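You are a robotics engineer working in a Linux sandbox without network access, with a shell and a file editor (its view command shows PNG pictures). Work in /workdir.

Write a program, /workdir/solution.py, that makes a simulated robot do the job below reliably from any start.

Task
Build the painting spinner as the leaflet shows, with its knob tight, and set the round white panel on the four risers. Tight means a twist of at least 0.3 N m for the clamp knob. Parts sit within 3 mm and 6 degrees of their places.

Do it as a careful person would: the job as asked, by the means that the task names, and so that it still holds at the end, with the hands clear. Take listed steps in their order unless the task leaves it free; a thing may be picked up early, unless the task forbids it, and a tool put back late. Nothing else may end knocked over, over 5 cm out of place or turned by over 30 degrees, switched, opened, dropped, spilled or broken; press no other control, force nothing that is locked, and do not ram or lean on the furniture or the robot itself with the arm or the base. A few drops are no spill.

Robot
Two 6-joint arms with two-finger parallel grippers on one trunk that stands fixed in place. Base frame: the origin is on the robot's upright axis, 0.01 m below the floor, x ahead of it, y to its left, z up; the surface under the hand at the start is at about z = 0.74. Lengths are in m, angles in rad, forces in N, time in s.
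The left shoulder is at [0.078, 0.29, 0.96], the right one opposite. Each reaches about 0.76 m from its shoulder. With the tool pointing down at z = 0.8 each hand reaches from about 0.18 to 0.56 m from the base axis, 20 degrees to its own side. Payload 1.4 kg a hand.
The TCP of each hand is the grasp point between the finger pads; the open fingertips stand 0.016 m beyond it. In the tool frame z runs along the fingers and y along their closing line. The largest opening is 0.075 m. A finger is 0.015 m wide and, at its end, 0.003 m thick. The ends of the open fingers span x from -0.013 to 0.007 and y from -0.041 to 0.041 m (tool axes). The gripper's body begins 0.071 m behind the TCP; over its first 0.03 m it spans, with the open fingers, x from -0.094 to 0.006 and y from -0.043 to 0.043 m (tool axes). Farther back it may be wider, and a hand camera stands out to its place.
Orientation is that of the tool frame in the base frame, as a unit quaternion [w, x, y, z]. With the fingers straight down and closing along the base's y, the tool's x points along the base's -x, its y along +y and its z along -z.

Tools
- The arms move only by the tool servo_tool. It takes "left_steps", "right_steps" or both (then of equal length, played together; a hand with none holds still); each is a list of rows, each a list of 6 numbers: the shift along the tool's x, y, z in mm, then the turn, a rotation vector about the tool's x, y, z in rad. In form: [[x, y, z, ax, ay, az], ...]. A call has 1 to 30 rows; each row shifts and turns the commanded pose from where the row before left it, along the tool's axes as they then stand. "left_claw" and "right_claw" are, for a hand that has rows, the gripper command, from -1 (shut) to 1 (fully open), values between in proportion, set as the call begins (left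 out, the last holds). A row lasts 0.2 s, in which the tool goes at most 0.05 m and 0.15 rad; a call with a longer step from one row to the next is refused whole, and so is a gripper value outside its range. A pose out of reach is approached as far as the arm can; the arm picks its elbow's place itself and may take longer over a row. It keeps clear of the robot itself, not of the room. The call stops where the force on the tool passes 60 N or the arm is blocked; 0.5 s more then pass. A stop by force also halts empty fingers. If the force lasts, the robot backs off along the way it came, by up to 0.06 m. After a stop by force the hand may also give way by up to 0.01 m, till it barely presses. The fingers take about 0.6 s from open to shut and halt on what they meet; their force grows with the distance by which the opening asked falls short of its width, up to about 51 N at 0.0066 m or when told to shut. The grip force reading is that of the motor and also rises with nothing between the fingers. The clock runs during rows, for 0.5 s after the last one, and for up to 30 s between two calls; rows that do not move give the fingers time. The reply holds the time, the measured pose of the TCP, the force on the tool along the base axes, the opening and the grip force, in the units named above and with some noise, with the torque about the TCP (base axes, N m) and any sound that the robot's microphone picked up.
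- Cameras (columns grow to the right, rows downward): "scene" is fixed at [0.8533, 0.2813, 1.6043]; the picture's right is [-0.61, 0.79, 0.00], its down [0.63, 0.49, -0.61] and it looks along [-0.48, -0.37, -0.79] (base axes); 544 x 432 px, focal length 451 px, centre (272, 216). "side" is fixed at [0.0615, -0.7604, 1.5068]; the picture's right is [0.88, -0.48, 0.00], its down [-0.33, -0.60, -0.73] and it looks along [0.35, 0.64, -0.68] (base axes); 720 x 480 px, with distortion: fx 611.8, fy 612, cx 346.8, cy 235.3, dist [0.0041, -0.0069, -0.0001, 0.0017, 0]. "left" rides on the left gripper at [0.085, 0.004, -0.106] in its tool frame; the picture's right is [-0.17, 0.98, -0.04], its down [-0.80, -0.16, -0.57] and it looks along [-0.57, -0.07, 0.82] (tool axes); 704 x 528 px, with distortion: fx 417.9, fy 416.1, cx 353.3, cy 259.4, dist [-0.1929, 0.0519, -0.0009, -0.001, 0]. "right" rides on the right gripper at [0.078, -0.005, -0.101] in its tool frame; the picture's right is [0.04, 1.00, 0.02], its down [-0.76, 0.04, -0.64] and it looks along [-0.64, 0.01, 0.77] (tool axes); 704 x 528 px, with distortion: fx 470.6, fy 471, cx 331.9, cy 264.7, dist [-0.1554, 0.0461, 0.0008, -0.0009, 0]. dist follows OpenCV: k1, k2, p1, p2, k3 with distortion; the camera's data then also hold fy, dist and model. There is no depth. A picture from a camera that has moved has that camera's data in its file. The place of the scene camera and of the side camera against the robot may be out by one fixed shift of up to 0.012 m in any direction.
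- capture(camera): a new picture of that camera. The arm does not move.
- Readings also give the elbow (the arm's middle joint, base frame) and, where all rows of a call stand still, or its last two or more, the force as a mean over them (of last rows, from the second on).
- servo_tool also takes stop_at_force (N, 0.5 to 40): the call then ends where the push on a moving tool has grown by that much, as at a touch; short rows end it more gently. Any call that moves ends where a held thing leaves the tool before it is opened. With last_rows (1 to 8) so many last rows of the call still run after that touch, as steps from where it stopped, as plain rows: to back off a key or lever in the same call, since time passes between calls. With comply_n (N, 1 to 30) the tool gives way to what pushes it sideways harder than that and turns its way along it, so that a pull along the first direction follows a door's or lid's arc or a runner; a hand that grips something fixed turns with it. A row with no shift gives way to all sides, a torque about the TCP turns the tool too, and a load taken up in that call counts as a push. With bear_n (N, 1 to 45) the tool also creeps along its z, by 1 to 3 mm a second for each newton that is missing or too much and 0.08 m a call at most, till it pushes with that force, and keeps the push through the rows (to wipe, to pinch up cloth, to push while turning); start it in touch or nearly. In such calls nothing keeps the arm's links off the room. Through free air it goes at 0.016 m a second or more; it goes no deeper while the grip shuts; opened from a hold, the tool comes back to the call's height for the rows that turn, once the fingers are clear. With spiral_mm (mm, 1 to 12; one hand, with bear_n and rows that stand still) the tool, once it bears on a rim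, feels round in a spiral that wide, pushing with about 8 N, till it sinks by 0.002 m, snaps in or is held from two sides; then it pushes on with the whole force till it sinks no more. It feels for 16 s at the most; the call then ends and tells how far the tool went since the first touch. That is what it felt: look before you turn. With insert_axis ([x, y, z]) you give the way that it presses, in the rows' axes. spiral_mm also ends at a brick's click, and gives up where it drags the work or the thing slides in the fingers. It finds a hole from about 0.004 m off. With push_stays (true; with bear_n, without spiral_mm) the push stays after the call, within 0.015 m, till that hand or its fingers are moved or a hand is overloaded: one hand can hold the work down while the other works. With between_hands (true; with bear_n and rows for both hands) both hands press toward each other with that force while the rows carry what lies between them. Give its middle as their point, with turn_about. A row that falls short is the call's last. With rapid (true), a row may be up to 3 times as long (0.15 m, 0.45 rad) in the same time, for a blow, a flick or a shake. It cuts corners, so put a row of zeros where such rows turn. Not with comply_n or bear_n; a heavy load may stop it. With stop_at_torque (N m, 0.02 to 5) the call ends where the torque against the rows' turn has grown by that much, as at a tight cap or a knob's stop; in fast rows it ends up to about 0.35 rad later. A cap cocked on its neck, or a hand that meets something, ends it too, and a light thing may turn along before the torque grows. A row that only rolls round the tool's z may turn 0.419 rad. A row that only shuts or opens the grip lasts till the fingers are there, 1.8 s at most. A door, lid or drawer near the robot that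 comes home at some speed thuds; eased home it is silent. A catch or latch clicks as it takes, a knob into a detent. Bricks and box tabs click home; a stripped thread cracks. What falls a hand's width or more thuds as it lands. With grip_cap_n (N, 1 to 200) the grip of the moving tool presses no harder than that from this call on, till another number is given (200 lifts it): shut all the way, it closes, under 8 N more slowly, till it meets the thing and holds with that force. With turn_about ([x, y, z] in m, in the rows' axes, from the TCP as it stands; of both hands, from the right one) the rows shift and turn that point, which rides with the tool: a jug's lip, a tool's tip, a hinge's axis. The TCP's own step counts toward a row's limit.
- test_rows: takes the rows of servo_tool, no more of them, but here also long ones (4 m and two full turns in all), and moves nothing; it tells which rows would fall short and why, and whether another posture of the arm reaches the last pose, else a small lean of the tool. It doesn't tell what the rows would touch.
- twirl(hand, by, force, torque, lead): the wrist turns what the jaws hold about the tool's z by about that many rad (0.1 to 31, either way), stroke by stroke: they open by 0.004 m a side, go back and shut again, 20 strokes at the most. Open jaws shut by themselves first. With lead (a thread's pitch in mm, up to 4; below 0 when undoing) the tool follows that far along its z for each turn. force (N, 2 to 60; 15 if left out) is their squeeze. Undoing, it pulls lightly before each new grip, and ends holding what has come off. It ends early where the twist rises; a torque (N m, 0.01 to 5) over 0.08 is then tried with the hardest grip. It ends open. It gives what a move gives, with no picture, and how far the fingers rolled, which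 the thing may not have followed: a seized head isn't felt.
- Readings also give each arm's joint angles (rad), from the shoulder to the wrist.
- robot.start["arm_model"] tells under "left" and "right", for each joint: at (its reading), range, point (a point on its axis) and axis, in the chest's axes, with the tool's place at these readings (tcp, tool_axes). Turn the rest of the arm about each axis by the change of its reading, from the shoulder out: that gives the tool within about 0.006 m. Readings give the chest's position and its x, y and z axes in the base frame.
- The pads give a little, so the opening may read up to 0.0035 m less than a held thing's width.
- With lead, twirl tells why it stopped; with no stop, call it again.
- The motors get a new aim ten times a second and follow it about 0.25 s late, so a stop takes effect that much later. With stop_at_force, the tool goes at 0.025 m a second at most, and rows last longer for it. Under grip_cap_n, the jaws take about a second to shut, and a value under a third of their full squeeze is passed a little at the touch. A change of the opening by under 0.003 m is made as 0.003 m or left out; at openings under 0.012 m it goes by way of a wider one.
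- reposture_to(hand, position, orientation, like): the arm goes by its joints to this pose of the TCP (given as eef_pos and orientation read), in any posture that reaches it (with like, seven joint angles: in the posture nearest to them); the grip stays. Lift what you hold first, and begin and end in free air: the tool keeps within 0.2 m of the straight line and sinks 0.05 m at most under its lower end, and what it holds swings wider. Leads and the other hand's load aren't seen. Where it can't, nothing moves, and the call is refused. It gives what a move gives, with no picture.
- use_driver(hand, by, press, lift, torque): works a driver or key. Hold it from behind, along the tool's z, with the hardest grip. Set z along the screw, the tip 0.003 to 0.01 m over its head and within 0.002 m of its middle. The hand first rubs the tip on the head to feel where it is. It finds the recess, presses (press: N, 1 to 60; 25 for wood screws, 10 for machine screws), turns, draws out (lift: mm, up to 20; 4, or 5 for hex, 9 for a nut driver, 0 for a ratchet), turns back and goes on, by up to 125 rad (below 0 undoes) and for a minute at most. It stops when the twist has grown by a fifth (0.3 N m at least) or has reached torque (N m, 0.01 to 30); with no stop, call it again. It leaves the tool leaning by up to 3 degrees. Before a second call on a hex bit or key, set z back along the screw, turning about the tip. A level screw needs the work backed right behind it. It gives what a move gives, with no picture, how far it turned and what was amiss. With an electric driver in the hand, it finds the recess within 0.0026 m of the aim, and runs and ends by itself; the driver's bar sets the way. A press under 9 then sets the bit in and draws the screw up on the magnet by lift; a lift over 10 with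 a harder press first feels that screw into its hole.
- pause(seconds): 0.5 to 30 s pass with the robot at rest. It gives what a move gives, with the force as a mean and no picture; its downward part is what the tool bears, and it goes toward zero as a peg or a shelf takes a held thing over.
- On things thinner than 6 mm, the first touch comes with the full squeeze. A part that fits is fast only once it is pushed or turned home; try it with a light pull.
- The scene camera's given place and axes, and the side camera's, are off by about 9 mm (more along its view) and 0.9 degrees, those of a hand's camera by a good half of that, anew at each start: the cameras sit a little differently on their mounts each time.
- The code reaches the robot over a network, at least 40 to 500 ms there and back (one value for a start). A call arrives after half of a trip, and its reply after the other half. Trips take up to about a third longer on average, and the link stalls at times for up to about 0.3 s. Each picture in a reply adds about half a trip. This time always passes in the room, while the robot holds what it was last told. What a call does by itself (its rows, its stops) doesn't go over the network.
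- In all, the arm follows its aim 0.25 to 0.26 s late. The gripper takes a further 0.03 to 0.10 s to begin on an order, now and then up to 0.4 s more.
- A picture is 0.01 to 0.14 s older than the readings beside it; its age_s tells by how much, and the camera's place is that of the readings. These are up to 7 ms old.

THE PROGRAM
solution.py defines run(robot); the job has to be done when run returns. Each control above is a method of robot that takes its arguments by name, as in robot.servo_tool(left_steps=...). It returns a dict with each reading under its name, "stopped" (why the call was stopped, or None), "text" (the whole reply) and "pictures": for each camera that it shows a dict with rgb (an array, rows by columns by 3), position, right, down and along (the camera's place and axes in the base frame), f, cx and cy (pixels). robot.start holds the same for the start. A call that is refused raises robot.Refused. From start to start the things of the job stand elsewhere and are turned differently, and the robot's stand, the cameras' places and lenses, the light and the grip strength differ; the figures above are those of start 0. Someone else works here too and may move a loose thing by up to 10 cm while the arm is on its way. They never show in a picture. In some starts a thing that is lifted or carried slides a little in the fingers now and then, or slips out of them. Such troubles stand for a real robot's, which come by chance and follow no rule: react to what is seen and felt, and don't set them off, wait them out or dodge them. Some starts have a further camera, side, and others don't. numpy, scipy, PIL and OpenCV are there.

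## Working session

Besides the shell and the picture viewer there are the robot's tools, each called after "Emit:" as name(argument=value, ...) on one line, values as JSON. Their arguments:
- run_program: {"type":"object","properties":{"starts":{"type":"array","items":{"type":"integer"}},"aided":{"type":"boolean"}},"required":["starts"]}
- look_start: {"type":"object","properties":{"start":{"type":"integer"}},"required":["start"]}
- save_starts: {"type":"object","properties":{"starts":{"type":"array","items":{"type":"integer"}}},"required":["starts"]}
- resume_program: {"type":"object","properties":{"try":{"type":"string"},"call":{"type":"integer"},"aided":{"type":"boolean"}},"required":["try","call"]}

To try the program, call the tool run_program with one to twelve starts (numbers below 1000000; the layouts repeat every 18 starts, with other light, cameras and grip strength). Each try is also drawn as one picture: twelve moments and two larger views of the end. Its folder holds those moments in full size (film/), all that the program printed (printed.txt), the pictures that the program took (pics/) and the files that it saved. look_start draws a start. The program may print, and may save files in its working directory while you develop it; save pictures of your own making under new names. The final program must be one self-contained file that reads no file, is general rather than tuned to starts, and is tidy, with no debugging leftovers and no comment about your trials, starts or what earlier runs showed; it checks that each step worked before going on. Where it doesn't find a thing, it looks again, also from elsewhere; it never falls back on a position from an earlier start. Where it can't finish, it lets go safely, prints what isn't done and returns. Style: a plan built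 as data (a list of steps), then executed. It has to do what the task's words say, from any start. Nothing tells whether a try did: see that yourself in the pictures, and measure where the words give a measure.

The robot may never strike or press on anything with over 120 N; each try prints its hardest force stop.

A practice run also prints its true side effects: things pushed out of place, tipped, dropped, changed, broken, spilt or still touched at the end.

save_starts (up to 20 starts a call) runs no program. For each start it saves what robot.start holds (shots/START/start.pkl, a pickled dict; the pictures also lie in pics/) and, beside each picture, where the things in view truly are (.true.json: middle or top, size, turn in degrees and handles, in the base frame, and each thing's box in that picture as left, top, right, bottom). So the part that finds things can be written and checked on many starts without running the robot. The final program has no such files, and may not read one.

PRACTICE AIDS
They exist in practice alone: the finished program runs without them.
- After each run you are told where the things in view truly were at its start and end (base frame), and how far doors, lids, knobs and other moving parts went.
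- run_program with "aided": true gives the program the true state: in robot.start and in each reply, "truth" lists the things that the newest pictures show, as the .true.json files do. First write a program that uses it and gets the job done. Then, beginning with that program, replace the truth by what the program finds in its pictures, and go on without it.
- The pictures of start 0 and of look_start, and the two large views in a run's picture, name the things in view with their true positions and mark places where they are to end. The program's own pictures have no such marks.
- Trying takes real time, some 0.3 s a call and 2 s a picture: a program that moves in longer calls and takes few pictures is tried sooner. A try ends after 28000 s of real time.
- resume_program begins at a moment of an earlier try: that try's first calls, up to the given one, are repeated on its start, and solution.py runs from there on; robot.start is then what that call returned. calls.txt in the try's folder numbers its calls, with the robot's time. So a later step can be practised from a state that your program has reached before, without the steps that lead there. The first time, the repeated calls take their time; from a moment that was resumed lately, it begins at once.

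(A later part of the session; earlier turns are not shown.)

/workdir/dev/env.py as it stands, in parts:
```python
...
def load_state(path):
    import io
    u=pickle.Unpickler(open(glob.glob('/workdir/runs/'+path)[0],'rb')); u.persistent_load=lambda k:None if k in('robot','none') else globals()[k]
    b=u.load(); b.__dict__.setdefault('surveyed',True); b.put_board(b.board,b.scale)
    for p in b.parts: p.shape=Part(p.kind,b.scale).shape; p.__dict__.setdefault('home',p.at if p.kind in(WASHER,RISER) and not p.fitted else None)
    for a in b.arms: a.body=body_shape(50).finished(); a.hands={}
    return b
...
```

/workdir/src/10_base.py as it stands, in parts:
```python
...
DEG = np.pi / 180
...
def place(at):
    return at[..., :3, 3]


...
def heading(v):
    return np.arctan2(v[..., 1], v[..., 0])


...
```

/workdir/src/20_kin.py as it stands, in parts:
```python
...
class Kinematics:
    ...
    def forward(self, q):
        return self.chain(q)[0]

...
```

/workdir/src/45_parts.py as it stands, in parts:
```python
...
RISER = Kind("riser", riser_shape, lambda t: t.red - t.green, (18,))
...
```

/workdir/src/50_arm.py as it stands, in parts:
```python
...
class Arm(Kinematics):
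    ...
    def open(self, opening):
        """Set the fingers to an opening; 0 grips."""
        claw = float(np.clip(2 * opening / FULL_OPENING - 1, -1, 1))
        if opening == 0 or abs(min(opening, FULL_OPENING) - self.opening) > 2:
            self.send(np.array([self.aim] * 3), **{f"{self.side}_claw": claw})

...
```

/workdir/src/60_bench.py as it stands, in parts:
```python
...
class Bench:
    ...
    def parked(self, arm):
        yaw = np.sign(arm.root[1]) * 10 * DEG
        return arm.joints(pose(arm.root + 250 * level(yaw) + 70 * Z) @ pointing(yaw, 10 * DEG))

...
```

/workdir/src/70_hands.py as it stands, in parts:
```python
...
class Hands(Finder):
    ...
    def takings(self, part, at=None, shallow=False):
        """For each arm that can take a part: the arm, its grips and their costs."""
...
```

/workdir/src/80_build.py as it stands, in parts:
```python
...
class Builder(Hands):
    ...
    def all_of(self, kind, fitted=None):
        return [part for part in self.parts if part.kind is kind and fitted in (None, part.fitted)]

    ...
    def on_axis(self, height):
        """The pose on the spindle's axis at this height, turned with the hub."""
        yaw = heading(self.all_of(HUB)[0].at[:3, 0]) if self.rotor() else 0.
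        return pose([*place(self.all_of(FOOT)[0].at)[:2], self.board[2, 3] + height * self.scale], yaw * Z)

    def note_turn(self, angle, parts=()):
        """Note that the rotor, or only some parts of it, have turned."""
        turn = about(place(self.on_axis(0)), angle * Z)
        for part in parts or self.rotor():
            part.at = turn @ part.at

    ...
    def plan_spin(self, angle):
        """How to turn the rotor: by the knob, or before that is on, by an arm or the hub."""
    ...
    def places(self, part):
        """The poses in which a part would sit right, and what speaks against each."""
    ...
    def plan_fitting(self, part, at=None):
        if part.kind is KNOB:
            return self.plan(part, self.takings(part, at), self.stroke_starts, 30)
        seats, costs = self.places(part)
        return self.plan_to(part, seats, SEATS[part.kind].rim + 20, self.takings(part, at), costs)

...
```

Emit:
run_program(starts=[190,191,192,193,194,195,196,197,198,199,200,201])

```text
start 190: the program ran to its end; ended at 1322 s after 690 calls; force stops 0; side effects: none; picture: runs/042_start190/film.png
truly, at the start (base frame, m): spacer collar middle [0.511, 0.193, 0.755], turned -106.0 degrees; ball bearing middle [0.29, 0.184, 0.753], turned 63.0 degrees; drip shield middle [0.377, 0.372, 0.747], turned -143.0 degrees; spinner hub middle [0.348, 0.256, 0.777], turned 48.0 degrees; wide washer middle [0.424, 0.217, 0.762], turned -110.0 degrees; spinner arm middle [0.445, 0.088, 0.754], turned 178.0 degrees; spinner arm middle [0.464, 0.149, 0.754], turned 174.0 degrees; panel riser middle [0.356, -0.2, 0.776], turned -140.0 degrees; panel riser middle [0.409, -0.199, 0.776], turned 90.0 degrees; panel riser middle [0.463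, -0.198, 0.776], turned -153.0 degrees; panel riser middle [0.517, -0.197, 0.776], turned -92.0 degrees; round painting panel middle [0.494, -0.345, 0.806], turned 31.0 degrees; clamp knob middle [0.584, 0.33, 0.755], turned -176.0 degrees; spinner foot middle [0.469, -0.056, 0.79], turned -89.0 degrees; spinner work board middle [0.459, -0.056, 0.766], turned -89.0 degrees
truly, at the end (base frame, m): spacer collar middle [0.47, -0.057, 0.778], turned -18.0 degrees; ball bearing middle [0.47, -0.057, 0.792], turned 34.0 degrees; drip shield middle [0.47, -0.057, 0.802], turned 133.0 degrees; spinner hub middle [0.47, -0.057, 0.838], turned 32.0 degrees; wide washer middle [0.47, -0.057, 0.859], turned -27.0 degrees; spinner arm middle [0.47, -0.057, 0.851], turned -147.0 degrees; spinner arm middle [0.47, -0.057, 0.851], turned 123.0 degrees; panel riser middle [0.384, -0.114, 0.872], turned -76.0 degrees; panel riser middle [0.525, -0.144, 0.872], turned 79.0 degrees; panel riser middle [0.414, 0.03, 0.872], turned -73.0 degrees; panel riser middle [0.557, 0.0, 0.872], turned -105.0 degrees; round painting panel middle [0.47, -0.057, 0.889], turned 73.0 degrees; clamp knob middle [0.47, -0.057, 0.869], turned 117.0 degrees; spinner work board middle [0.46, -0.057, 0.766], turned -89.0 degrees; spinner foot middle [0.47, -0.057, 0.79], turned -89.0 degrees
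The spinner is built.

start 191: the program ran to its end; ended at 1284 s after 750 calls; force stops 0; side effects: none; picture: runs/042_start191/film.png
truly, at the start (base frame, m): spacer collar middle [0.355, -0.119, 0.746], turned 135.0 degrees; ball bearing middle [0.427, 0.232, 0.744], turned -151.0 degrees; drip shield middle [0.542, 0.34, 0.738], turned 85.0 degrees; spinner hub middle [0.378, -0.034, 0.768], turned 121.0 degrees; wide washer middle [0.456, 0.185, 0.753], turned 89.0 degrees; spinner arm middle [0.469, 0.044, 0.745], turned -169.0 degrees; spinner arm middle [0.46, 0.129, 0.745], turned 19.0 degrees; panel riser middle [0.377, -0.217, 0.767], turned 128.0 degrees; panel riser middle [0.429, -0.217, 0.767], turned -118.0 degrees; panel riser middle [0.481, -0.217, 0.767], turned -132.0 degrees; panel riser middle [0.534, -0.218, 0.767], turned -53.0 degrees; round painting panel middle [0.516, -0.347, 0.797], turned -170.0 degrees; clamp knob middle [0.362, 0.236, 0.747], turned 145.0 degrees; spinner foot middle [0.492, -0.08, 0.78], turned -90.0 degrees; spinner work board middle [0.482, -0.08, 0.757], turned -90.0 degrees
truly, at the end (base frame, m): spacer collar middle [0.492, -0.08, 0.769], turned -41.0 degrees; ball bearing middle [0.492, -0.08, 0.782], turned 161.0 degrees; drip shield middle [0.492, -0.08, 0.793], turned -25.0 degrees; spinner hub middle [0.492, -0.08, 0.827], turned 122.0 degrees; wide washer middle [0.492, -0.079, 0.848], turned 45.0 degrees; spinner arm middle [0.492, -0.08, 0.84], turned -147.0 degrees; spinner arm middle [0.492, -0.08, 0.84], turned 122.0 degrees; panel riser middle [0.545, -0.165, 0.861], turned 116.0 degrees; panel riser middle [0.439, 0.006, 0.861], turned 63.0 degrees; panel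 riser middle [0.577, -0.025, 0.861], turned -44.0 degrees; panel riser middle [0.407, -0.134, 0.86], turned -72.0 degrees; round painting panel middle [0.491, -0.08, 0.877], turned -137.0 degrees; clamp knob middle [0.492, -0.08, 0.858], turned -48.0 degrees; spinner work board middle [0.483, -0.08, 0.757], turned -90.0 degrees; spinner foot middle [0.492, -0.08, 0.78], turned -90.0 degrees
Could not yet put the ball bearing on the collar: the ball bearing is not where it was
The spinner is built.

start 192: the program ran to its end; ended at 1526 s after 719 calls; force stops 0; side effects: none; picture: runs/042_start192/film.png
truly, at the start (base frame, m): spacer collar middle [0.717, 0.229, 0.763], turned -59.0 degrees; ball bearing middle [0.638, 0.329, 0.746], turned -24.0 degrees; drip shield middle [0.414, 0.188, 0.755], turned 143.0 degrees; spinner hub middle [0.469, 0.259, 0.784], turned 178.0 degrees; wide washer middle [0.556, 0.176, 0.77], turned -98.0 degrees; spinner arm middle [0.586, 0.024, 0.762], turned -14.0 degrees; spinner arm middle [0.561, 0.116, 0.762], turned 174.0 degrees; panel riser middle [0.446, -0.215, 0.783], turned -33.0 degrees; panel riser middle [0.498, -0.219, 0.783], turned 110.0 degrees; panel riser middle [0.549, -0.224, 0.783], turned 168.0 degrees; panel riser middle [0.601, -0.228, 0.783], turned 67.0 degrees; round painting panel middle [0.556, -0.345, 0.812], turned -82.0 degrees; clamp knob middle [0.502, 0.2, 0.763], turned -45.0 degrees
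truly, at the end (base frame, m): spacer collar middle [0.575, -0.091, 0.785], turned -103.0 degrees; ball bearing middle [0.576, -0.091, 0.798], turned -52.0 degrees; drip shield middle [0.576, -0.091, 0.808], turned 32.0 degrees; spinner hub middle [0.576, -0.091, 0.842], turned -76.0 degrees; wide washer middle [0.576, -0.09, 0.863], turned -168.0 degrees; spinner arm middle [0.575, -0.09, 0.855], turned -75.0 degrees; spinner arm middle [0.575, -0.091, 0.855], turned -166.0 degrees; panel riser middle [0.479, -0.114, 0.875], turned -139.0 degrees; panel riser middle [0.601, -0.187, 0.875], turned 127.0 degrees; panel riser middle [0.55, 0.006, 0.875], turned -141.0 degrees; panel riser middle [0.601, -0.228, 0.783], turned 67.0 degrees; round painting panel middle [0.556, -0.345, 0.812], turned -82.0 degrees; clamp knob middle [0.575, -0.091, 0.873], turned -38.0 degrees; spinner work board middle [0.561, -0.088, 0.773], turned -95.0 degrees; spinner foot middle [0.575, -0.091, 0.796], turned -95.0 degrees
Could not yet set riser 4 in its arm's middle hole: there is no way to bring the riser to its place
Could not yet set riser 4 in its arm's middle hole: there is no way to bring the riser to its place
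Could not yet set riser 4 in its arm's middle hole: there is no way to bring the riser to its place
Could not yet set riser 4 in its arm's middle hole: there is no way to bring the riser to its place
Could not yet set riser 4 in its arm's middle hole: there is no way to bring the riser to its place
Could not yet set riser 4 in its arm's middle hole: there is no way to bring the riser to its place
Could not yet set riser 4 in its arm's middle hole: there is no way to bring the riser to its place
Could not yet set riser 4 in its arm's middle hole: there is no way to bring the riser to its place
Could not yet set riser 4 in its arm's middle hole: there is no way to bring the riser to its place
Not done: set riser 4 in its arm's middle hole; see that all four risers stand; lay the panel on the risers

start 193: the program ran to its end; ended at 1275 s after 715 calls; force stops 0; side effects: none; picture: runs/042_start193/film.png
truly, at the start (base frame, m): spacer collar middle [0.428, 0.268, 0.753], turned -120.0 degrees; ball bearing middle [0.364, 0.192, 0.752], turned -24.0 degrees; drip shield middle [0.524, 0.241, 0.751], turned -128.0 degrees; spinner hub middle [0.483, 0.322, 0.775], turned 159.0 degrees; wide washer middle [0.477, 0.198, 0.761], turned -99.0 degrees; spinner arm middle [0.465, 0.082, 0.752], turned 174.0 degrees; spinner arm middle [0.505, 0.125, 0.752], turned 178.0 degrees; panel riser middle [0.389, -0.206, 0.774], turned -18.0 degrees; panel riser middle [0.442, -0.207, 0.774], turned 148.0 degrees; panel riser middle [0.494, -0.209, 0.774], turned -177.0 degrees; panel riser middle [0.547, -0.211, 0.774], turned -64.0 degrees; round painting panel middle [0.517, -0.347, 0.804], turned -6.0 degrees; clamp knob middle [0.331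, 0.161, 0.746], turned -142.0 degrees; spinner foot middle [0.508, -0.071, 0.788], turned -92.0 degrees; spinner work board middle [0.499, -0.07, 0.764], turned -92.0 degrees
truly, at the end (base frame, m): spacer collar middle [0.508, -0.071, 0.776], turned -155.0 degrees; ball bearing middle [0.509, -0.071, 0.79], turned -151.0 degrees; drip shield middle [0.509, -0.071, 0.8], turned 95.0 degrees; spinner hub middle [0.509, -0.071, 0.835], turned -60.0 degrees; wide washer middle [0.508, -0.071, 0.856], turned 50.0 degrees; spinner arm middle [0.509, -0.071, 0.848], turned 121.0 degrees; spinner arm middle [0.509, -0.071, 0.848], turned 32.0 degrees; panel riser middle [0.457, 0.017, 0.868], turned 156.0 degrees; panel riser middle [0.422, -0.124, 0.869], turned 47.0 degrees; panel riser middle [0.56, -0.158, 0.869], turned -176.0 degrees; panel riser middle [0.595, -0.018, 0.868], turned 146.0 degrees; round painting panel middle [0.508, -0.069, 0.885], turned 31.0 degrees; clamp knob middle [0.509, -0.071, 0.866], turned -153.0 degrees; spinner work board middle [0.499, -0.07, 0.764], turned -92.0 degrees; spinner foot middle [0.509, -0.071, 0.788], turned -92.0 degrees
Could not yet put the hub on the spindle: the hub is not where it was
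The spinner is built.

start 194: the program ran to its end; ended at 1349 s after 691 calls; force stops 0; side effects: none; picture: runs/042_start194/film.png
truly, at the start (base frame, m): spacer collar middle [0.262, 0.358, 0.742], turned -74.0 degrees; ball bearing middle [0.365, 0.231, 0.755], turned 94.0 degrees; drip shield middle [0.405, 0.308, 0.754], turned -123.0 degrees; spinner hub middle [0.547, 0.216, 0.779], turned 21.0 degrees; wide washer middle [0.42, 0.199, 0.764], turned 91.0 degrees; spinner arm middle [0.455, 0.057, 0.756], turned -174.0 degrees; spinner arm middle [0.436, 0.143, 0.756], turned -178.0 degrees; panel riser middle [0.382, -0.207, 0.777], turned 61.0 degrees; panel riser middle [0.434, -0.202, 0.777], turned 36.0 degrees; panel riser middle [0.486, -0.197, 0.777], turned 106.0 degrees; panel riser middle [0.537, -0.193, 0.777], turned -37.0 degrees; round painting panel middle [0.533, -0.346, 0.807], turned 66.0 degrees; clamp knob middle [0.518, 0.371, 0.749], turned -175.0 degrees; spinner foot middle [0.482, -0.06, 0.791], turned -85.0 degrees; spinner work board middle [0.473, -0.061, 0.768], turned -85.0 degrees
truly, at the end (base frame, m): spacer collar middle [0.483, -0.06, 0.78], turned 145.0 degrees; ball bearing middle [0.483, -0.06, 0.793], turned 98.0 degrees; drip shield middle [0.483, -0.06, 0.803], turned 174.0 degrees; spinner hub middle [0.483, -0.061, 0.837], turned 28.0 degrees; wide washer middle [0.483, -0.06, 0.858], turned -19.0 degrees; spinner arm middle [0.483, -0.06, 0.85], turned -152.0 degrees; spinner arm middle [0.483, -0.06, 0.85], turned 119.0 degrees; panel riser middle [0.531, -0.149, 0.871], turned -3.0 degrees; panel riser middle [0.572, -0.014, 0.871], turned 16.0 degrees; panel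 riser middle [0.395, -0.107, 0.871], turned -137.0 degrees; panel riser middle [0.435, 0.027, 0.871], turned 168.0 degrees; round painting panel middle [0.485, -0.061, 0.887], turned 95.0 degrees; clamp knob middle [0.483, -0.061, 0.868], turned 29.0 degrees; spinner work board middle [0.473, -0.061, 0.768], turned -85.0 degrees; spinner foot middle [0.483, -0.06, 0.791], turned -85.0 degrees
The spinner is built.

start 195: the program ran to its end; ended at 1318 s after 704 calls; force stops 0; side effects: none; picture: runs/042_start195/film.png
truly, at the start (base frame, m): spacer collar middle [0.415, 0.151, 0.748], turned -91.0 degrees; ball bearing middle [0.312, 0.32, 0.746], turned 77.0 degrees; drip shield middle [0.605, 0.19, 0.745], turned -93.0 degrees; spinner hub middle [0.576, 0.274, 0.77], turned -92.0 degrees; wide washer middle [0.437, 0.184, 0.755], turned -105.0 degrees; spinner arm middle [0.476, 0.056, 0.747], turned -172.0 degrees; spinner arm middle [0.454, 0.111, 0.747], turned -168.0 degrees; panel riser middle [0.358, -0.216, 0.768], turned 18.0 degrees; panel riser middle [0.41, -0.217, 0.768], turned -13.0 degrees; panel riser middle [0.462, -0.217, 0.768], turned -133.0 degrees; panel riser middle [0.514, -0.218, 0.768], turned -88.0 degrees; round painting panel middle [0.493, -0.359, 0.798], turned -52.0 degrees; clamp knob middle [0.318, 0.198, 0.748], turned -90.0 degrees; spinner foot middle [0.473, -0.081, 0.782], turned -91.0 degrees; spinner work board middle [0.463, -0.081, 0.759], turned -91.0 degrees
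truly, at the end (base frame, m): spacer collar middle [0.473, -0.08, 0.77], turned -170.0 degrees; ball bearing middle [0.473, -0.081, 0.784], turned 37.0 degrees; drip shield middle [0.473, -0.081, 0.794], turned 167.0 degrees; spinner hub middle [0.473, -0.081, 0.828], turned -149.0 degrees; wide washer middle [0.473, -0.081, 0.849], turned 110.0 degrees; spinner arm middle [0.473, -0.081, 0.841], turned -149.0 degrees; spinner arm middle [0.473, -0.081, 0.841], turned 122.0 degrees; panel riser middle [0.388, -0.132, 0.862], turned -85.0 degrees; panel riser middle [0.559, -0.029, 0.861], turned -10.0 degrees; panel riser middle [0.526, -0.166, 0.862], turned -26.0 degrees; panel riser middle [0.42, 0.004, 0.861], turned -104.0 degrees; round painting panel middle [0.473, -0.082, 0.878], turned -22.0 degrees; clamp knob middle [0.473, -0.081, 0.859], turned -33.0 degrees; spinner work board middle [0.464, -0.081, 0.759], turned -91.0 degrees; spinner foot middle [0.473, -0.081, 0.782], turned -91.0 degrees
Could not yet lay the other arm across it, notch down: the spinner arm is not where it was
Could not yet set riser 1 in its arm's middle hole: the left arm stopped short: out of reach
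The spinner is built.

start 196: the program ran to its end; ended at 1010 s after 405 calls; force stops 0; side effects: spinner arm2 was dropped, not set down; picture: runs/042_start196/film.png
truly, at the start (base frame, m): spacer collar middle [0.566, 0.07, 0.744], turned -163.0 degrees; ball bearing middle [0.389, 0.068, 0.742], turned 109.0 degrees; drip shield middle [0.357, -0.106, 0.741], turned -93.0 degrees; spinner hub middle [0.552, -0.095, 0.765], turned 15.0 degrees; wide washer middle [0.49, 0.037, 0.751], turned 101.0 degrees; spinner arm middle [0.611, 0.21, 0.728], turned -4.0 degrees; spinner arm middle [0.5, -0.038, 0.743], turned -180.0 degrees; panel riser middle [0.385, -0.358, 0.764], turned 45.0 degrees; panel riser middle [0.437, -0.361, 0.764], turned 104.0 degrees; panel riser middle [0.488, -0.365, 0.764], turned -166.0 degrees; panel riser middle [0.54, -0.369, 0.764], turned -154.0 degrees; round painting panel middle [0.488, -0.538, 0.794], turned -92.0 degrees; clamp knob middle [0.431, -0.1, 0.744], turned 67.0 degrees; spinner foot middle [0.508, -0.229, 0.778], turned -94.0 degrees; spinner work board middle [0.498, -0.229, 0.755], turned -94.0 degrees
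truly, at the end (base frame, m): spacer collar middle [0.507, -0.229, 0.766], turned 116.0 degrees; ball bearing middle [0.508, -0.229, 0.78], turned 62.0 degrees; drip shield middle [0.508, -0.229, 0.79], turned 53.0 degrees; spinner hub middle [0.508, -0.229, 0.824], turned 50.0 degrees; wide washer middle [0.49, 0.037, 0.751], turned 101.0 degrees; spinner arm middle [0.611, 0.21, 0.728], turned -4.0 degrees; spinner arm middle [0.215, 0.022, 0.053], turned 84.0 degrees; panel riser middle [0.385, -0.358, 0.764], turned 45.0 degrees; panel riser middle [0.437, -0.361, 0.764], turned 104.0 degrees; panel riser middle [0.488, -0.365, 0.764], turned -166.0 degrees; panel riser middle [0.54, -0.369, 0.764], turned -154.0 degrees; round painting panel middle [0.488, -0.538, 0.794], turned -92.0 degrees; clamp knob middle [0.431, -0.1, 0.744], turned 67.0 degrees; spinner work board middle [0.498, -0.229, 0.755], turned -94.0 degrees; spinner foot middle [0.508, -0.229, 0.778], turned -94.0 degrees
Could not yet lay an arm in the hub, notch up: the right arm stopped short: stopped in row 3 (left hand): the held thing left the tool; the commanded pose is now the measured one
Could not yet lay an arm in the hub, notch up: the fingers missed the spinner arm
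Could not yet lay an arm in the hub, notch up: the fingers missed the spinner arm
Could not yet lay an arm in the hub, notch up: the fingers missed the spinner arm
Could not yet lay an arm in the hub, notch up: the fingers missed the spinner arm
Could not yet lay an arm in the hub, notch up: the fingers missed the spinner arm
Could not yet lay an arm in the hub, notch up: the fingers missed the spinner arm
Could not yet lay an arm in the hub, notch up: the fingers missed the spinner arm
Could not yet lay an arm in the hub, notch up: the fingers missed the spinner arm
Not done: lay an arm in the hub, notch up; lay the other arm across it, notch down; put the washer on the stud; screw the clamp knob tight; set riser 1 in its arm's middle hole; set riser 2 in its arm's middle hole; set riser 3 in its arm's middle hole; set riser 4 in its arm's middle hole; see that all four risers stand; lay the panel on the risers

start 197: the program ran to its end; ended at 1280 s after 644 calls; force stops 0; side effects: none; picture: runs/042_start197/film.png
truly, at the start (base frame, m): spacer collar middle [0.576, 0.122, 0.756], turned 119.0 degrees; ball bearing middle [0.36, 0.182, 0.754], turned 142.0 degrees; drip shield middle [0.461, 0.226, 0.753], turned -146.0 degrees; spinner hub middle [0.573, 0.047, 0.779], turned -93.0 degrees; wide washer middle [0.418, 0.082, 0.763], turned -90.0 degrees; spinner arm middle [0.441, -0.075, 0.755], turned 162.0 degrees; spinner arm middle [0.44, 0.004, 0.755], turned 174.0 degrees; panel riser middle [0.292, -0.331, 0.777], turned -30.0 degrees; panel riser middle [0.347, -0.337, 0.777], turned 80.0 degrees; panel riser middle [0.401, -0.343, 0.777], turned 46.0 degrees; panel riser middle [0.456, -0.349, 0.777], turned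 -156.0 degrees; round painting panel middle [0.39, -0.501, 0.809], turned 152.0 degrees; clamp knob middle [0.486, 0.088, 0.756], turned -176.0 degrees; spinner foot middle [0.427, -0.2, 0.792], turned -96.0 degrees; spinner work board middle [0.417, -0.199, 0.767], turned -96.0 degrees; spinner leaflet middle [0.718, -0.232, 0.867], turned -91.0 degrees
truly, at the end (base frame, m): spacer collar middle [0.427, -0.201, 0.78], turned 95.0 degrees; ball bearing middle [0.428, -0.201, 0.794], turned 32.0 degrees; drip shield middle [0.428, -0.201, 0.805], turned -150.0 degrees; spinner hub middle [0.427, -0.201, 0.841], turned -67.0 degrees; spinner arm middle [0.427, -0.201, 0.854], turned 114.0 degrees; spinner arm middle [0.427, -0.201, 0.854], turned -157.0 degrees; panel riser middle [0.47, -0.297, 0.876], turned 160.0 degrees; panel riser middle [0.525, -0.159, 0.876], turned 89.0 degrees; panel riser middle [0.385, -0.104, 0.876], turned 11.0 degrees; panel riser middle [0.33, -0.243, 0.876], turned -114.0 degrees; round painting panel middle [0.427, -0.2, 0.893], turned 177.0 degrees; clamp knob middle [0.427, -0.201, 0.873], turned 104.0 degrees; spinner foot middle [0.427, -0.201, 0.792], turned -96.0 degrees; spinner work board middle [0.417, -0.199, 0.767], turned -96.0 degrees
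The spinner is built.

start 198: the program ran to its end; ended at 1374 s after 720 calls; force stops 0; side effects: none; picture: runs/042_start198/film.png
truly, at the start (base frame, m): spacer collar middle [0.31, 0.21, 0.762], turned -139.0 degrees; ball bearing middle [0.575, 0.118, 0.761], turned -116.0 degrees; drip shield middle [0.402, 0.273, 0.745], turned -113.0 degrees; spinner hub middle [0.524, 0.235, 0.784], turned -151.0 degrees; wide washer middle [0.403, 0.102, 0.77], turned -97.0 degrees; spinner arm middle [0.454, -0.03, 0.762], turned -170.0 degrees; spinner arm middle [0.44, 0.025, 0.762], turned -170.0 degrees; panel riser middle [0.363, -0.305, 0.783], turned -17.0 degrees; panel riser middle [0.415, -0.3, 0.783], turned 21.0 degrees; panel riser middle [0.467, -0.295, 0.783], turned 154.0 degrees; panel riser middle [0.519, -0.291, 0.783], turned -67.0 degrees; round painting panel middle [0.501, -0.424, 0.813], turned -15.0 degrees; clamp knob middle [0.247, 0.065, 0.748], turned 150.0 degrees; spinner foot middle [0.464, -0.158, 0.796], turned -85.0 degrees; spinner work board middle [0.455, -0.159, 0.773], turned -85.0 degrees
truly, at the end (base frame, m): spacer collar middle [0.464, -0.158, 0.785], turned 33.0 degrees; ball bearing middle [0.464, -0.158, 0.798], turned 111.0 degrees; drip shield middle [0.464, -0.158, 0.809], turned 148.0 degrees; spinner hub middle [0.464, -0.158, 0.843], turned -149.0 degrees; wide washer middle [0.463, -0.158, 0.864], turned 110.0 degrees; spinner arm middle [0.464, -0.158, 0.856], turned 33.0 degrees; spinner arm middle [0.464, -0.158, 0.856], turned 122.0 degrees; panel riser middle [0.548, -0.104, 0.876], turned 117.0 degrees; panel riser middle [0.38, -0.211, 0.876], turned -71.0 degrees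; panel riser middle [0.517, -0.243, 0.876], turned 145.0 degrees; panel riser middle [0.411, -0.073, 0.876], turned -89.0 degrees; round painting panel middle [0.463, -0.158, 0.893], turned 16.0 degrees; clamp knob middle [0.464, -0.158, 0.873], turned -66.0 degrees; spinner work board middle [0.455, -0.159, 0.773], turned -85.0 degrees; spinner foot middle [0.464, -0.158, 0.796], turned -85.0 degrees
Could not yet put the hub on the spindle: the left arm stopped short: stopped in row 5 (left hand): the held thing left the tool; the commanded pose is now the measured one
Could not yet put the hub on the spindle: the left arm stopped short: stopped in row 7 (left hand): the held thing left the tool; the commanded pose is now the measured one
Could not yet put the hub on the spindle: the hub is not where it was
The spinner is built.

start 199: the program ran to its end; ended at 1247 s after 693 calls; force stops 0; side effects: none; picture: runs/042_start199/film.png
truly, at the start (base frame, m): spacer collar middle [0.539, 0.316, 0.746], turned 87.0 degrees; ball bearing middle [0.317, 0.153, 0.744], turned 172.0 degrees; drip shield middle [0.559, 0.177, 0.74], turned 90.0 degrees; spinner hub middle [0.436, 0.311, 0.767], turned 13.0 degrees; wide washer middle [0.365, 0.175, 0.753], turned 89.0 degrees; spinner arm middle [0.404, 0.044, 0.745], turned 174.0 degrees; spinner arm middle [0.407, 0.094, 0.745], turned 180.0 degrees; panel riser middle [0.294, -0.223, 0.766], turned 52.0 degrees; panel riser middle [0.345, -0.222, 0.766], turned 19.0 degrees; panel riser middle [0.397, -0.222, 0.766], turned -8.0 degrees; panel riser middle [0.448, -0.221, 0.766], turned -28.0 degrees; round painting panel middle [0.405, -0.394, 0.795], turned -130.0 degrees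; clamp knob middle [0.531, -0.016, 0.746], turned -22.0 degrees; spinner foot middle [0.405, -0.086, 0.779], turned -89.0 degrees; spinner work board middle [0.395, -0.086, 0.756], turned -89.0 degrees
truly, at the end (base frame, m): spacer collar middle [0.404, -0.087, 0.768], turned 42.0 degrees; ball bearing middle [0.404, -0.086, 0.781], turned 86.0 degrees; drip shield middle [0.404, -0.087, 0.791], turned 67.0 degrees; spinner hub middle [0.404, -0.087, 0.825], turned -49.0 degrees; wide washer middle [0.404, -0.087, 0.846], turned 15.0 degrees; spinner arm middle [0.404, -0.087, 0.838], turned -139.0 degrees; spinner arm middle [0.404, -0.086, 0.838], turned 132.0 degrees; panel riser middle [0.479, -0.022, 0.858], turned 52.0 degrees; panel riser middle [0.471, -0.16, 0.858], turned -178.0 degrees; panel riser middle [0.329, -0.152, 0.858], turned -113.0 degrees; panel riser middle [0.338, -0.013, 0.858], turned 0.0 degrees; round painting panel middle [0.403, -0.086, 0.874], turned -105.0 degrees; clamp knob middle [0.404, -0.087, 0.855], turned -3.0 degrees; spinner work board middle [0.395, -0.086, 0.756], turned -89.0 degrees; spinner foot middle [0.404, -0.086, 0.779], turned -89.0 degrees
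The spinner is built.

start 200: the program ran to its end; ended at 1501 s after 819 calls; force stops 0; side effects: none; picture: runs/042_start200/film.png
truly, at the start (base frame, m): spacer collar middle [0.655, 0.125, 0.762], turned 162.0 degrees; ball bearing middle [0.346, 0.183, 0.76], turned -62.0 degrees; drip shield middle [0.62, 0.257, 0.759], turned 168.0 degrees; spinner hub middle [0.495, 0.262, 0.784], turned -108.0 degrees; wide washer middle [0.477, 0.134, 0.769], turned 72.0 degrees; spinner arm middle [0.523, -0.001, 0.761], turned -165.0 degrees; spinner arm middle [0.521, 0.077, 0.761], turned -176.0 degrees; panel riser middle [0.413, -0.283, 0.783], turned 58.0 degrees; panel riser middle [0.467, -0.281, 0.783], turned -175.0 degrees; panel riser middle [0.521, -0.28, 0.783], turned 61.0 degrees; panel riser middle [0.574, -0.278, 0.783], turned -140.0 degrees; round painting panel middle [0.52, -0.451, 0.813], turned -126.0 degrees; clamp knob middle [0.334, -0.125, 0.746], turned 71.0 degrees; spinner foot middle [0.526, -0.138, 0.797], turned -88.0 degrees; spinner work board middle [0.516, -0.138, 0.773], turned -88.0 degrees
truly, at the end (base frame, m): spacer collar middle [0.527, -0.138, 0.785], turned 64.0 degrees; ball bearing middle [0.527, -0.138, 0.799], turned -118.0 degrees; drip shield middle [0.527, -0.138, 0.809], turned 30.0 degrees; spinner hub middle [0.527, -0.138, 0.844], turned 82.0 degrees; spinner arm middle [0.526, -0.139, 0.858], turned -98.0 degrees; spinner arm middle [0.527, -0.138, 0.858], turned 173.0 degrees; panel riser middle [0.629, -0.151, 0.879], turned 52.0 degrees; panel riser middle [0.54, -0.036, 0.879], turned -149.0 degrees; panel riser middle [0.512, -0.241, 0.879], turned 131.0 degrees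; panel riser middle [0.423, -0.127, 0.879], turned 169.0 degrees; round painting panel middle [0.527, -0.139, 0.896], turned -104.0 degrees; clamp knob middle [0.527, -0.138, 0.876], turned 122.0 degrees; spinner work board middle [0.516, -0.138, 0.773], turned -88.0 degrees; spinner foot middle [0.527, -0.138, 0.797], turned -88.0 degrees
Could not yet lay an arm in the hub, notch up: the spinner arm is not where it was
The spinner is built.

start 201: the program ran to its end; ended at 1179 s after 673 calls; force stops 0; side effects: none; picture: runs/042_start201/film.png
truly, at the start (base frame, m): spacer collar middle [0.203, 0.268, 0.739], turned -157.0 degrees; ball bearing middle [0.232, 0.018, 0.752], turned -166.0 degrees; drip shield middle [0.557, 0.297, 0.746], turned 143.0 degrees; spinner hub middle [0.501, 0.225, 0.776], turned -131.0 degrees; wide washer middle [0.352, 0.23, 0.761], turned -89.0 degrees; spinner arm middle [0.382, 0.117, 0.753], turned -178.0 degrees; spinner arm middle [0.381, 0.158, 0.753], turned -180.0 degrees; panel riser middle [0.278, -0.177, 0.775], turned -54.0 degrees; panel riser middle [0.331, -0.177, 0.775], turned -81.0 degrees; panel riser middle [0.383, -0.176, 0.775], turned -95.0 degrees; panel riser middle [0.436, -0.176, 0.775], turned 41.0 degrees; round painting panel middle [0.402, -0.345, 0.805], turned 72.0 degrees; clamp knob middle [0.411, 0.232, 0.755], turned 47.0 degrees; spinner foot middle [0.392, -0.038, 0.789], turned -90.0 degrees; spinner work board middle [0.382, -0.038, 0.765], turned -90.0 degrees; spinner leaflet middle [0.683, -0.027, 0.869], turned -86.0 degrees
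truly, at the end (base frame, m): spacer collar middle [0.393, -0.038, 0.777], turned -96.0 degrees; ball bearing middle [0.392, -0.038, 0.791], turned 109.0 degrees; drip shield middle [0.393, -0.038, 0.801], turned 129.0 degrees; spinner hub middle [0.392, -0.038, 0.835], turned -136.0 degrees; wide washer middle [0.393, -0.039, 0.857], turned -131.0 degrees; spinner arm middle [0.393, -0.038, 0.849], turned 134.0 degrees; spinner arm middle [0.393, -0.038, 0.849], turned 45.0 degrees; panel riser middle [0.321, -0.11, 0.869], turned -146.0 degrees; panel riser middle [0.464, 0.034, 0.869], turned 145.0 degrees; panel riser middle [0.463, -0.111, 0.869], turned 25.0 degrees; panel riser middle [0.322, 0.035, 0.869], turned -21.0 degrees; round painting panel middle [0.391, -0.038, 0.886], turned 91.0 degrees; clamp knob middle [0.392, -0.038, 0.866], turned -111.0 degrees; spinner work board middle [0.383, -0.038, 0.765], turned -90.0 degrees; spinner foot middle [0.393, -0.038, 0.789], turned -90.0 degrees
The spinner is built.
```

View /workdir/runs/042_start192/film.png

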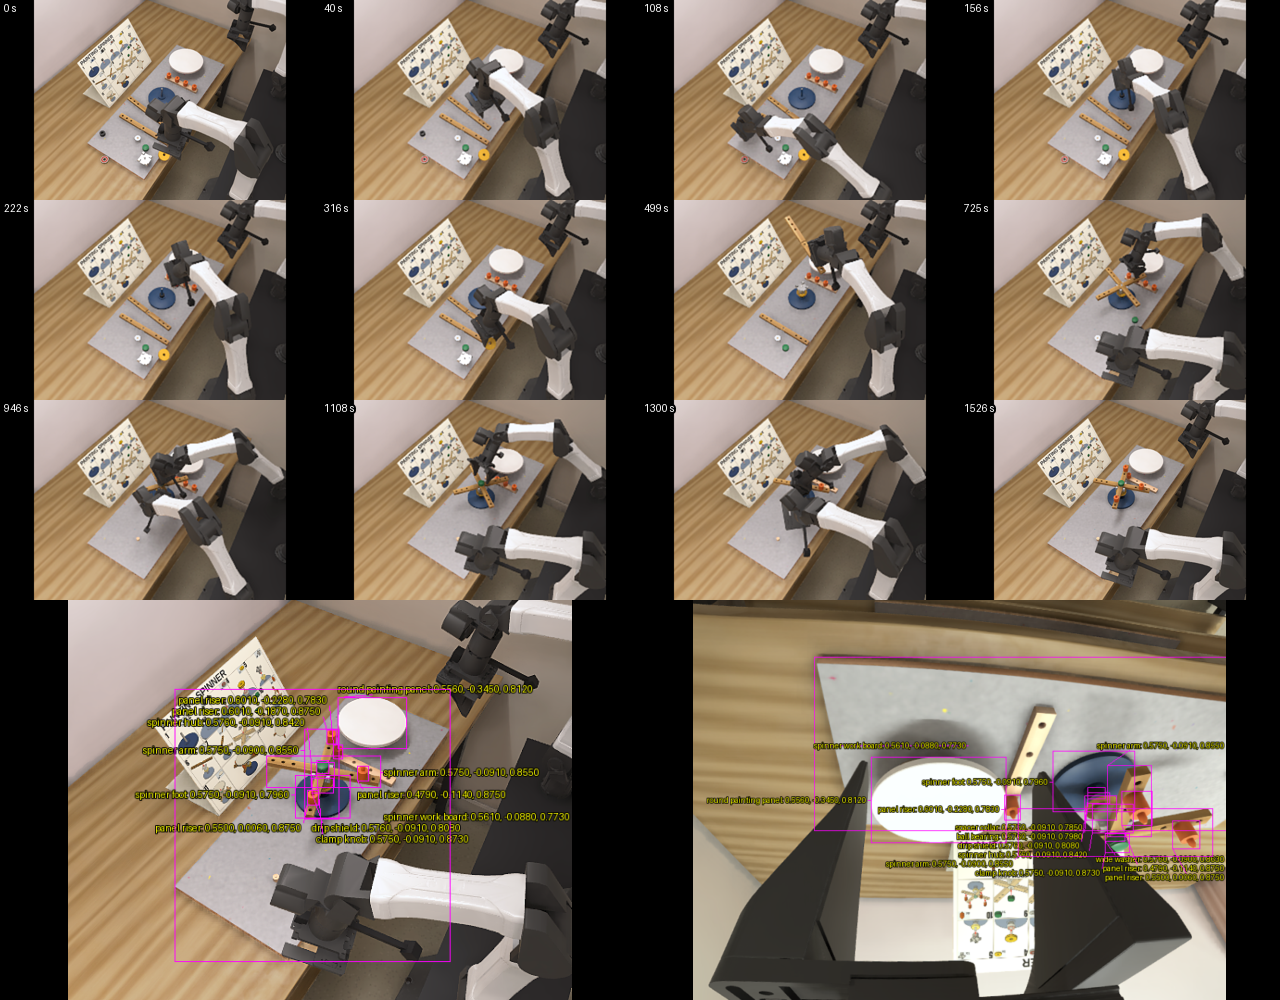

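View /workdir/runs/042_start196/film.png

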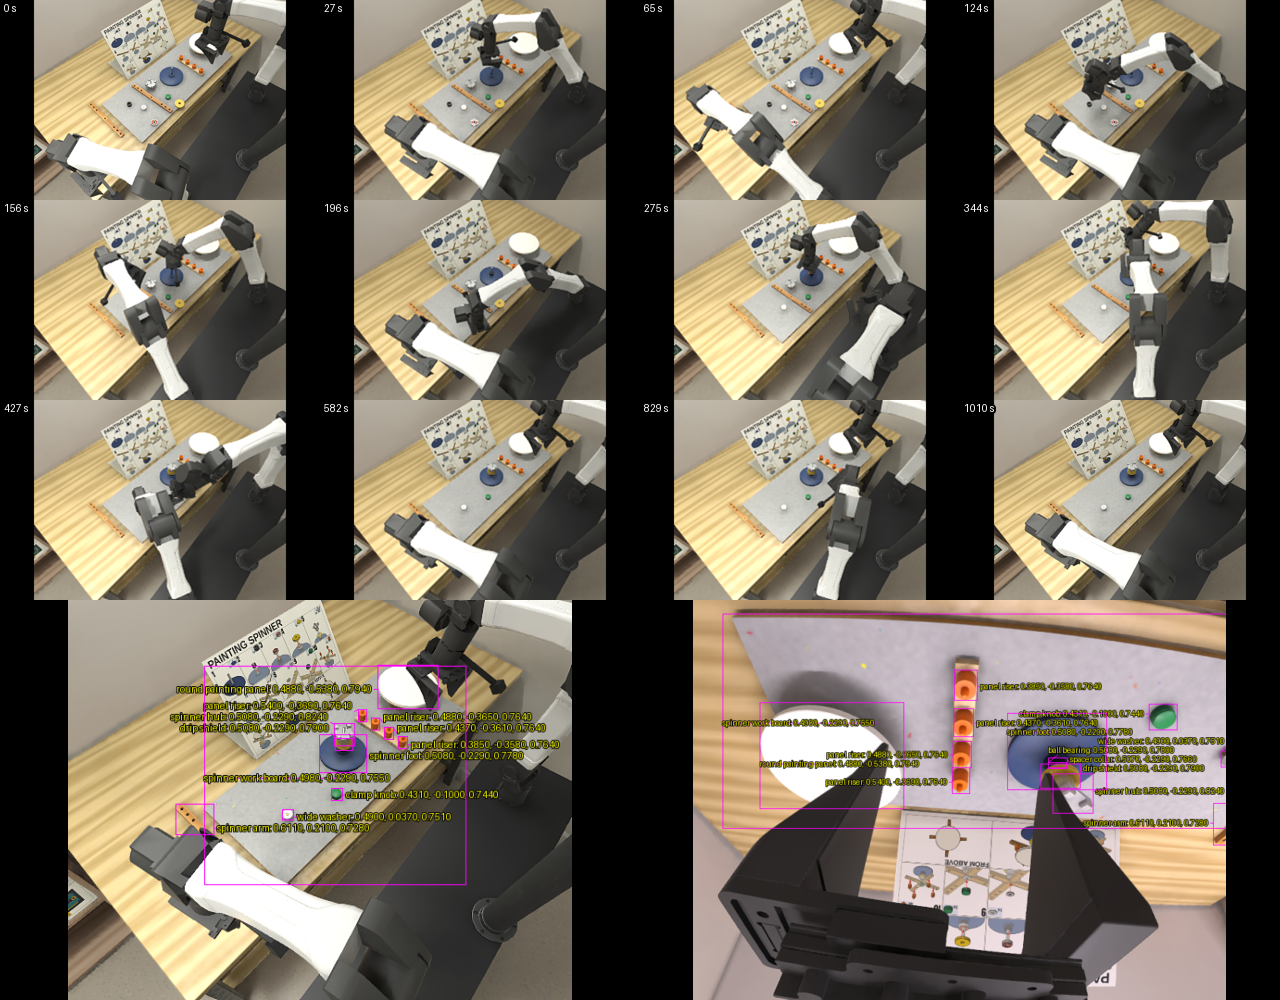

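```bash
cd /workdir; cat dev/fake.py; ls runs/037_start174/states; W=150 dev/tr 037_start174 | grep "take\|spin \|CHECK" | tail -22
```

```text
"""planning-only run with perfect perception"""
exec(open('/workdir/dev/env.py').read())
import traceback as _tb
exec(compile(open('/workdir/src/90_run.py').read(),'90_run','exec'))
LOG=[]; V=os.environ.get('V')
def trace(*a):
    if V: print(*a)
    if a[0]=='take': LOG.append('%s:%s%.1f/%.0f/%.0f'%(a[1].split()[-1][:4],a[2][0],a[3],a[5],a[6]))
    if a[0]=='spin': LOG.append('spin%.0f'%a[1])
    if a[0]=='brace': LOG.append('br%d'%a[1])
    if a[0]=='take panel': LOG.append('pan%.1f'%a[1])
    if a[0]=='TROUBLE': LOG.append('\n  !! %s %s\n'%(a[2],a[3][-3:]))
def trace_fit(*a): pass
def true_of(*a): return ''
def checkpoint(*a): pass
class R:
    class Refused(Exception): pass
def send(s,aims,**o):
    if s.slack(s.joints(aims)).min()<-.0: raise Trouble('OUT OF REACH %s %s %s'%(s.side,(s.joints(aims)/DEG).round().tolist(),[(f.name,f.lineno) for f in _tb.extract_stack()][-7:-3]))
    s.aim=s.read=aims[-1]; s.force=np.zeros(3); s.moment=np.array([0,0,s.b.knob_turned/20*(s.b.knob_twist<.55 and not o)])
    for k,v in o.items(): s.opening=max((v+1)*37.5,5)
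Arm.send=send; Arm.holds=lambda s,w=None:True
Builder.look=lambda s,a,at_load=False:None
Builder.sight_spinner=lambda *a:None; Builder.sight_load=lambda *a:True; Builder.sits=lambda *a:True; Builder.look_from_sides=(lambda *a:[]) if os.environ.get("Q") else Builder.look_from_sides
def confirm(s,p,v,g,r=0): p.at,p.lost=g,False; return True
def search(s,p): p.at,p.lost=p.settled(p.at,s.board[2,3]),False
Builder.confirm=confirm; Builder.search=search
_sa=Hands.set_aside
def sa(s,plan): _sa(s,plan); LOG.append('ASIDE(%.0f>%.0f)'%(tilt(plan.goal)/DEG,tilt(plan.part.at)/DEG))
Hands.set_aside=sa
_dr=Hands.drag
def dr(s,plan): LOG.append('DRAG%s'%(place(plan.goal)-place(plan.part.at))[:2].round()); _dr(s,plan); plan.part.at=plan.goal
Hands.drag=dr
def scan(v,sh,poses,*a): return poses
def fit(v,sh,at,*a): return Fit(at,.7,500,3,None)
def best_fit(v,sh,g,*a): return fit(v,sh,g[0])
NAMES=dict(foot=FOOT,riser=RISER,washer=WASHER,panel=PANEL,knob=KNOB,shield=SHIELD,bearing=BEARING,arm=ARM,hub=HUB,collar=COLLAR)
def state(s):
    if os.path.exists(f'/workdir/runs/S/{s}.pkl'): b=load_state(f'S/{s}.pkl')
    else:
        b=load_state('S/%d.pkl'%SURVEYS[s%10]); T=truth(s); r=np.array([t['centre'] for t in T['riser']])*1e3; sc=norm(r[-1]-r[0])/165
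        Rz=pose(turn=Z*heading(r[-1]-r[0])); b.put_board(pose(r.mean(0)-sc*(Rz[:3,:3]@RACK_HOLES.mean(0)+25.5*Z))@Rz,sc); b.parts=[]
        for n,k in NAMES.items():
            for t in T.get(n,[0]):
                p=Part(k,sc); p.lost=False; b.parts.append(p)
                if k is FOOT: p.at=raised(b.board,p.height/2); continue
                c=np.array(t['centre'])*1e3; ti=t['tilt']; p.at=pose(c,Z*t['yaw']*DEG)@rolls(X,ti)
                if 3<ti<70:
                    l=carry(inverse(b.board),c[None])[0]/sc; d=np.array([-X,-Y,X,Y])[np.abs(np.r_[l[:2]-BOARD_LOW[:2],l[:2]-BOARD_HIGH[:2]]).argmin()]
                    p.at=pose(c,np.cross(Z,Rz[:3,:3]@d)*ti*DEG)
                elif k is HUB and ti>70: p.at=pose(c,Z*(t['yaw']+180)*DEG)@rolls(X,ti)
                elif ti==90 and s%18==14: p.at[:3,:3]=load_state('S/14.pkl').all_of(k)[0].at[:3,:3]
    b.robot=R
    for a in b.arms: a.b=b; a.aim=a.read=a.forward(b.parked(a)); a.opening=75
    return b
def go(b,steps):
    for st in steps:
        if not carry_out(b,*st): LOG.append('FAILED '+st[0]); return False
    return True
ATTEMPTS=2
_tr=Bench.travel
def parts_room(b,a,q):
    tools=nudged(a.truly(a.forward(q)),a.trim); sh=[('hand',a.hand(),tools)]+([('load',a.load.shape,tools@inverse(a.grip))] if a.load else []); o={}
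    for n,s,w in [('board',b.board_shape,b.board),('room',b.room_shape,b.board),('trunk',b.TRUNK,np.eye(4))]+[(p.kind.name,p.shape,p.at) for p in b.parts if p is not a.load]:
        for m,h,P in sh: o[m,n]=np.minimum(o.get((m,n),99),h.apart(P,s,w))
        if n!='trunk': o['wrist',n]=np.minimum(o.get(('wrist',n),99),s.distance(carry(inverse(w),a.bones(q)[:,-3:])).min(1)-42)
    o['other','']=b.room_between(a,q,[x[1:] for x in sh])
    return {k:v.round().astype(int).tolist() for k,v in o.items() if v.min()<12}
def tr(b,a,goal):
    try: return _tr(b,a,goal)
    except Trouble:
        if os.environ.get('W'): print('from',place(a.at).round(),(a.joints(a.aim)/DEG).round(),'to',place(goal).round(),(a.joints(a.reading(goal))/DEG).round(),[len(b.retreats(a,x)) for x in (a.aim,a.reading(goal))],parts_room(b,a,np.linspace(a.joints(a.aim),a.joints(a.reading(goal)),12)))
        raise
Bench.travel=tr
if __name__=='__main__':
  for s in map(int,sys.argv[1:]):
    t0=time.time(); LOG.clear(); b=state(s); go(b,PLAN[1:]); print(s,' '.join(LOG),'%.0fs'%(time.time()-t0),flush=True)
153.pkl
208.pkl
263.pkl
295.pkl
407.pkl
43.pkl
436.pkl
611.pkl
643.pkl
673.pkl
718.pkl
762.pkl
771.pkl
810.pkl
82.pkl
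295 take spinner arm left 8.26 lean 24.09 24.00
317 spin -25.00 left 2.36
334 take spinner arm right 2.41 lean 23.98 24.00
407 CHECKPOINT lay the other arm across it, notch down wall 969 cpu 118 rss 353
407 take washer left 10.29 lean 55.98 56.00
436 CHECKPOINT put the washer on the stud wall 1179 cpu 240 rss 353
436 take clamp knob left 9.44 lean 16.00 16.00
457 take clamp knob right .00 lean 32.00 32.00
611 CHECKPOINT screw the clamp knob tight wall 1863 cpu 268 rss 353
611 take riser right .40 lean 7.99 8.00
643 CHECKPOINT set riser 1 in its arm's middle hole wall 1939 cpu 280 rss 353
643 take riser right 1.69 lean 32.01 32.00
673 CHECKPOINT set riser 2 in its arm's middle hole wall 2012 cpu 291 rss 353
673 spin -90.00 right 2.41
686 take riser right 3.25 lean 7.97 8.00
718 CHECKPOINT set riser 3 in its arm's middle hole wall 2137 cpu 314 rss 353
718 spin -45.00 right 1.38
732 take riser right 7.84 lean 24.02 24.00
762 CHECKPOINT set riser 4 in its arm's middle hole wall 2248 cpu 332 rss 353
771 CHECKPOINT see that all four risers stand wall 2270 cpu 340 rss 353
777 take panel 1.03 4.50 ro(555 -348 812 y-83 t0)
810 CHECKPOINT lay the panel on the risers wall 2381 cpu 354 rss 353
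```

```bash
cd /workdir && cat > /tmp/t.py <<'EOF'
__name__='x'
exec(open('/workdir/dev/fake.py').read())
b=load_state('037_start174/states/718.pkl'); b.robot=R
for a in b.arms: a.b=b; a.aim=a.read=a.forward(b.parked(a)); a.opening=75
p=b.all_of(RISER,False)[0]; c=place(b.on_axis(0))
print(place(p.at),c,b.scale)
h=heading(place(b.places(p)[0][0])-c); b.note_turn(14*DEG-h)
for ang in range(-180,180,15):
    b.note_turn(ang*DEG); t=time.time(); T=b.takings(p); pl=b.plan_fitting(p); b.note_turn(-ang*DEG)
    print(ang,[(a.side,round(cs.min(),1),len(cs)) for a,g,cs in T],round(pl.cost,1),'spin',round(b.plan_spin(ang*DEG).cost,1),'%.1fs'%(time.time()-t))
EOF
OMP_NUM_THREADS=1 python /tmp/t.py
```

```text
[ 603.19 -239.16  785.81] [574.89 -97.81 758.25] 0.9377218740289243
-180 [] inf spin inf 0.5s
-165 [('right', np.float64(8.6), 1)] 10.4 spin inf 0.6s
-150 [] inf spin inf 0.5s
-135 [('right', np.float64(6.9), 1)] 7.2 spin inf 0.6s
-120 [] inf spin 7.6 0.5s
-105 [] inf spin 2.8 0.5s
-90 [] inf spin 2.7 0.5s
-75 [('right', np.float64(7.6), 1)] 8.3 spin 1.9 0.6s
-60 [] inf spin 1.7 0.5s
-45 [('right', np.float64(6.3), 1)] inf spin 1.4 0.6s
-30 [] inf spin 1.4 0.6s
-15 [] inf spin 1.2 0.6s
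0 [] inf spin 1.2 0.6s
15 [] inf spin 1.2 0.6s
30 [] inf spin 1.4 0.6s
45 [('right', np.float64(6.3), 1)] inf spin 1.4 0.6s
60 [] inf spin 1.7 0.6s
75 [] inf spin 1.7 0.6s
90 [] inf spin 2.7 0.6s
105 [] inf spin 3.0 0.6s
120 [] inf spin 7.9 0.6s
135 [('right', np.float64(6.3), 1)] 6.5 spin inf 0.6s
150 [] inf spin inf 0.5s
165 [] inf spin inf 0.5s
```

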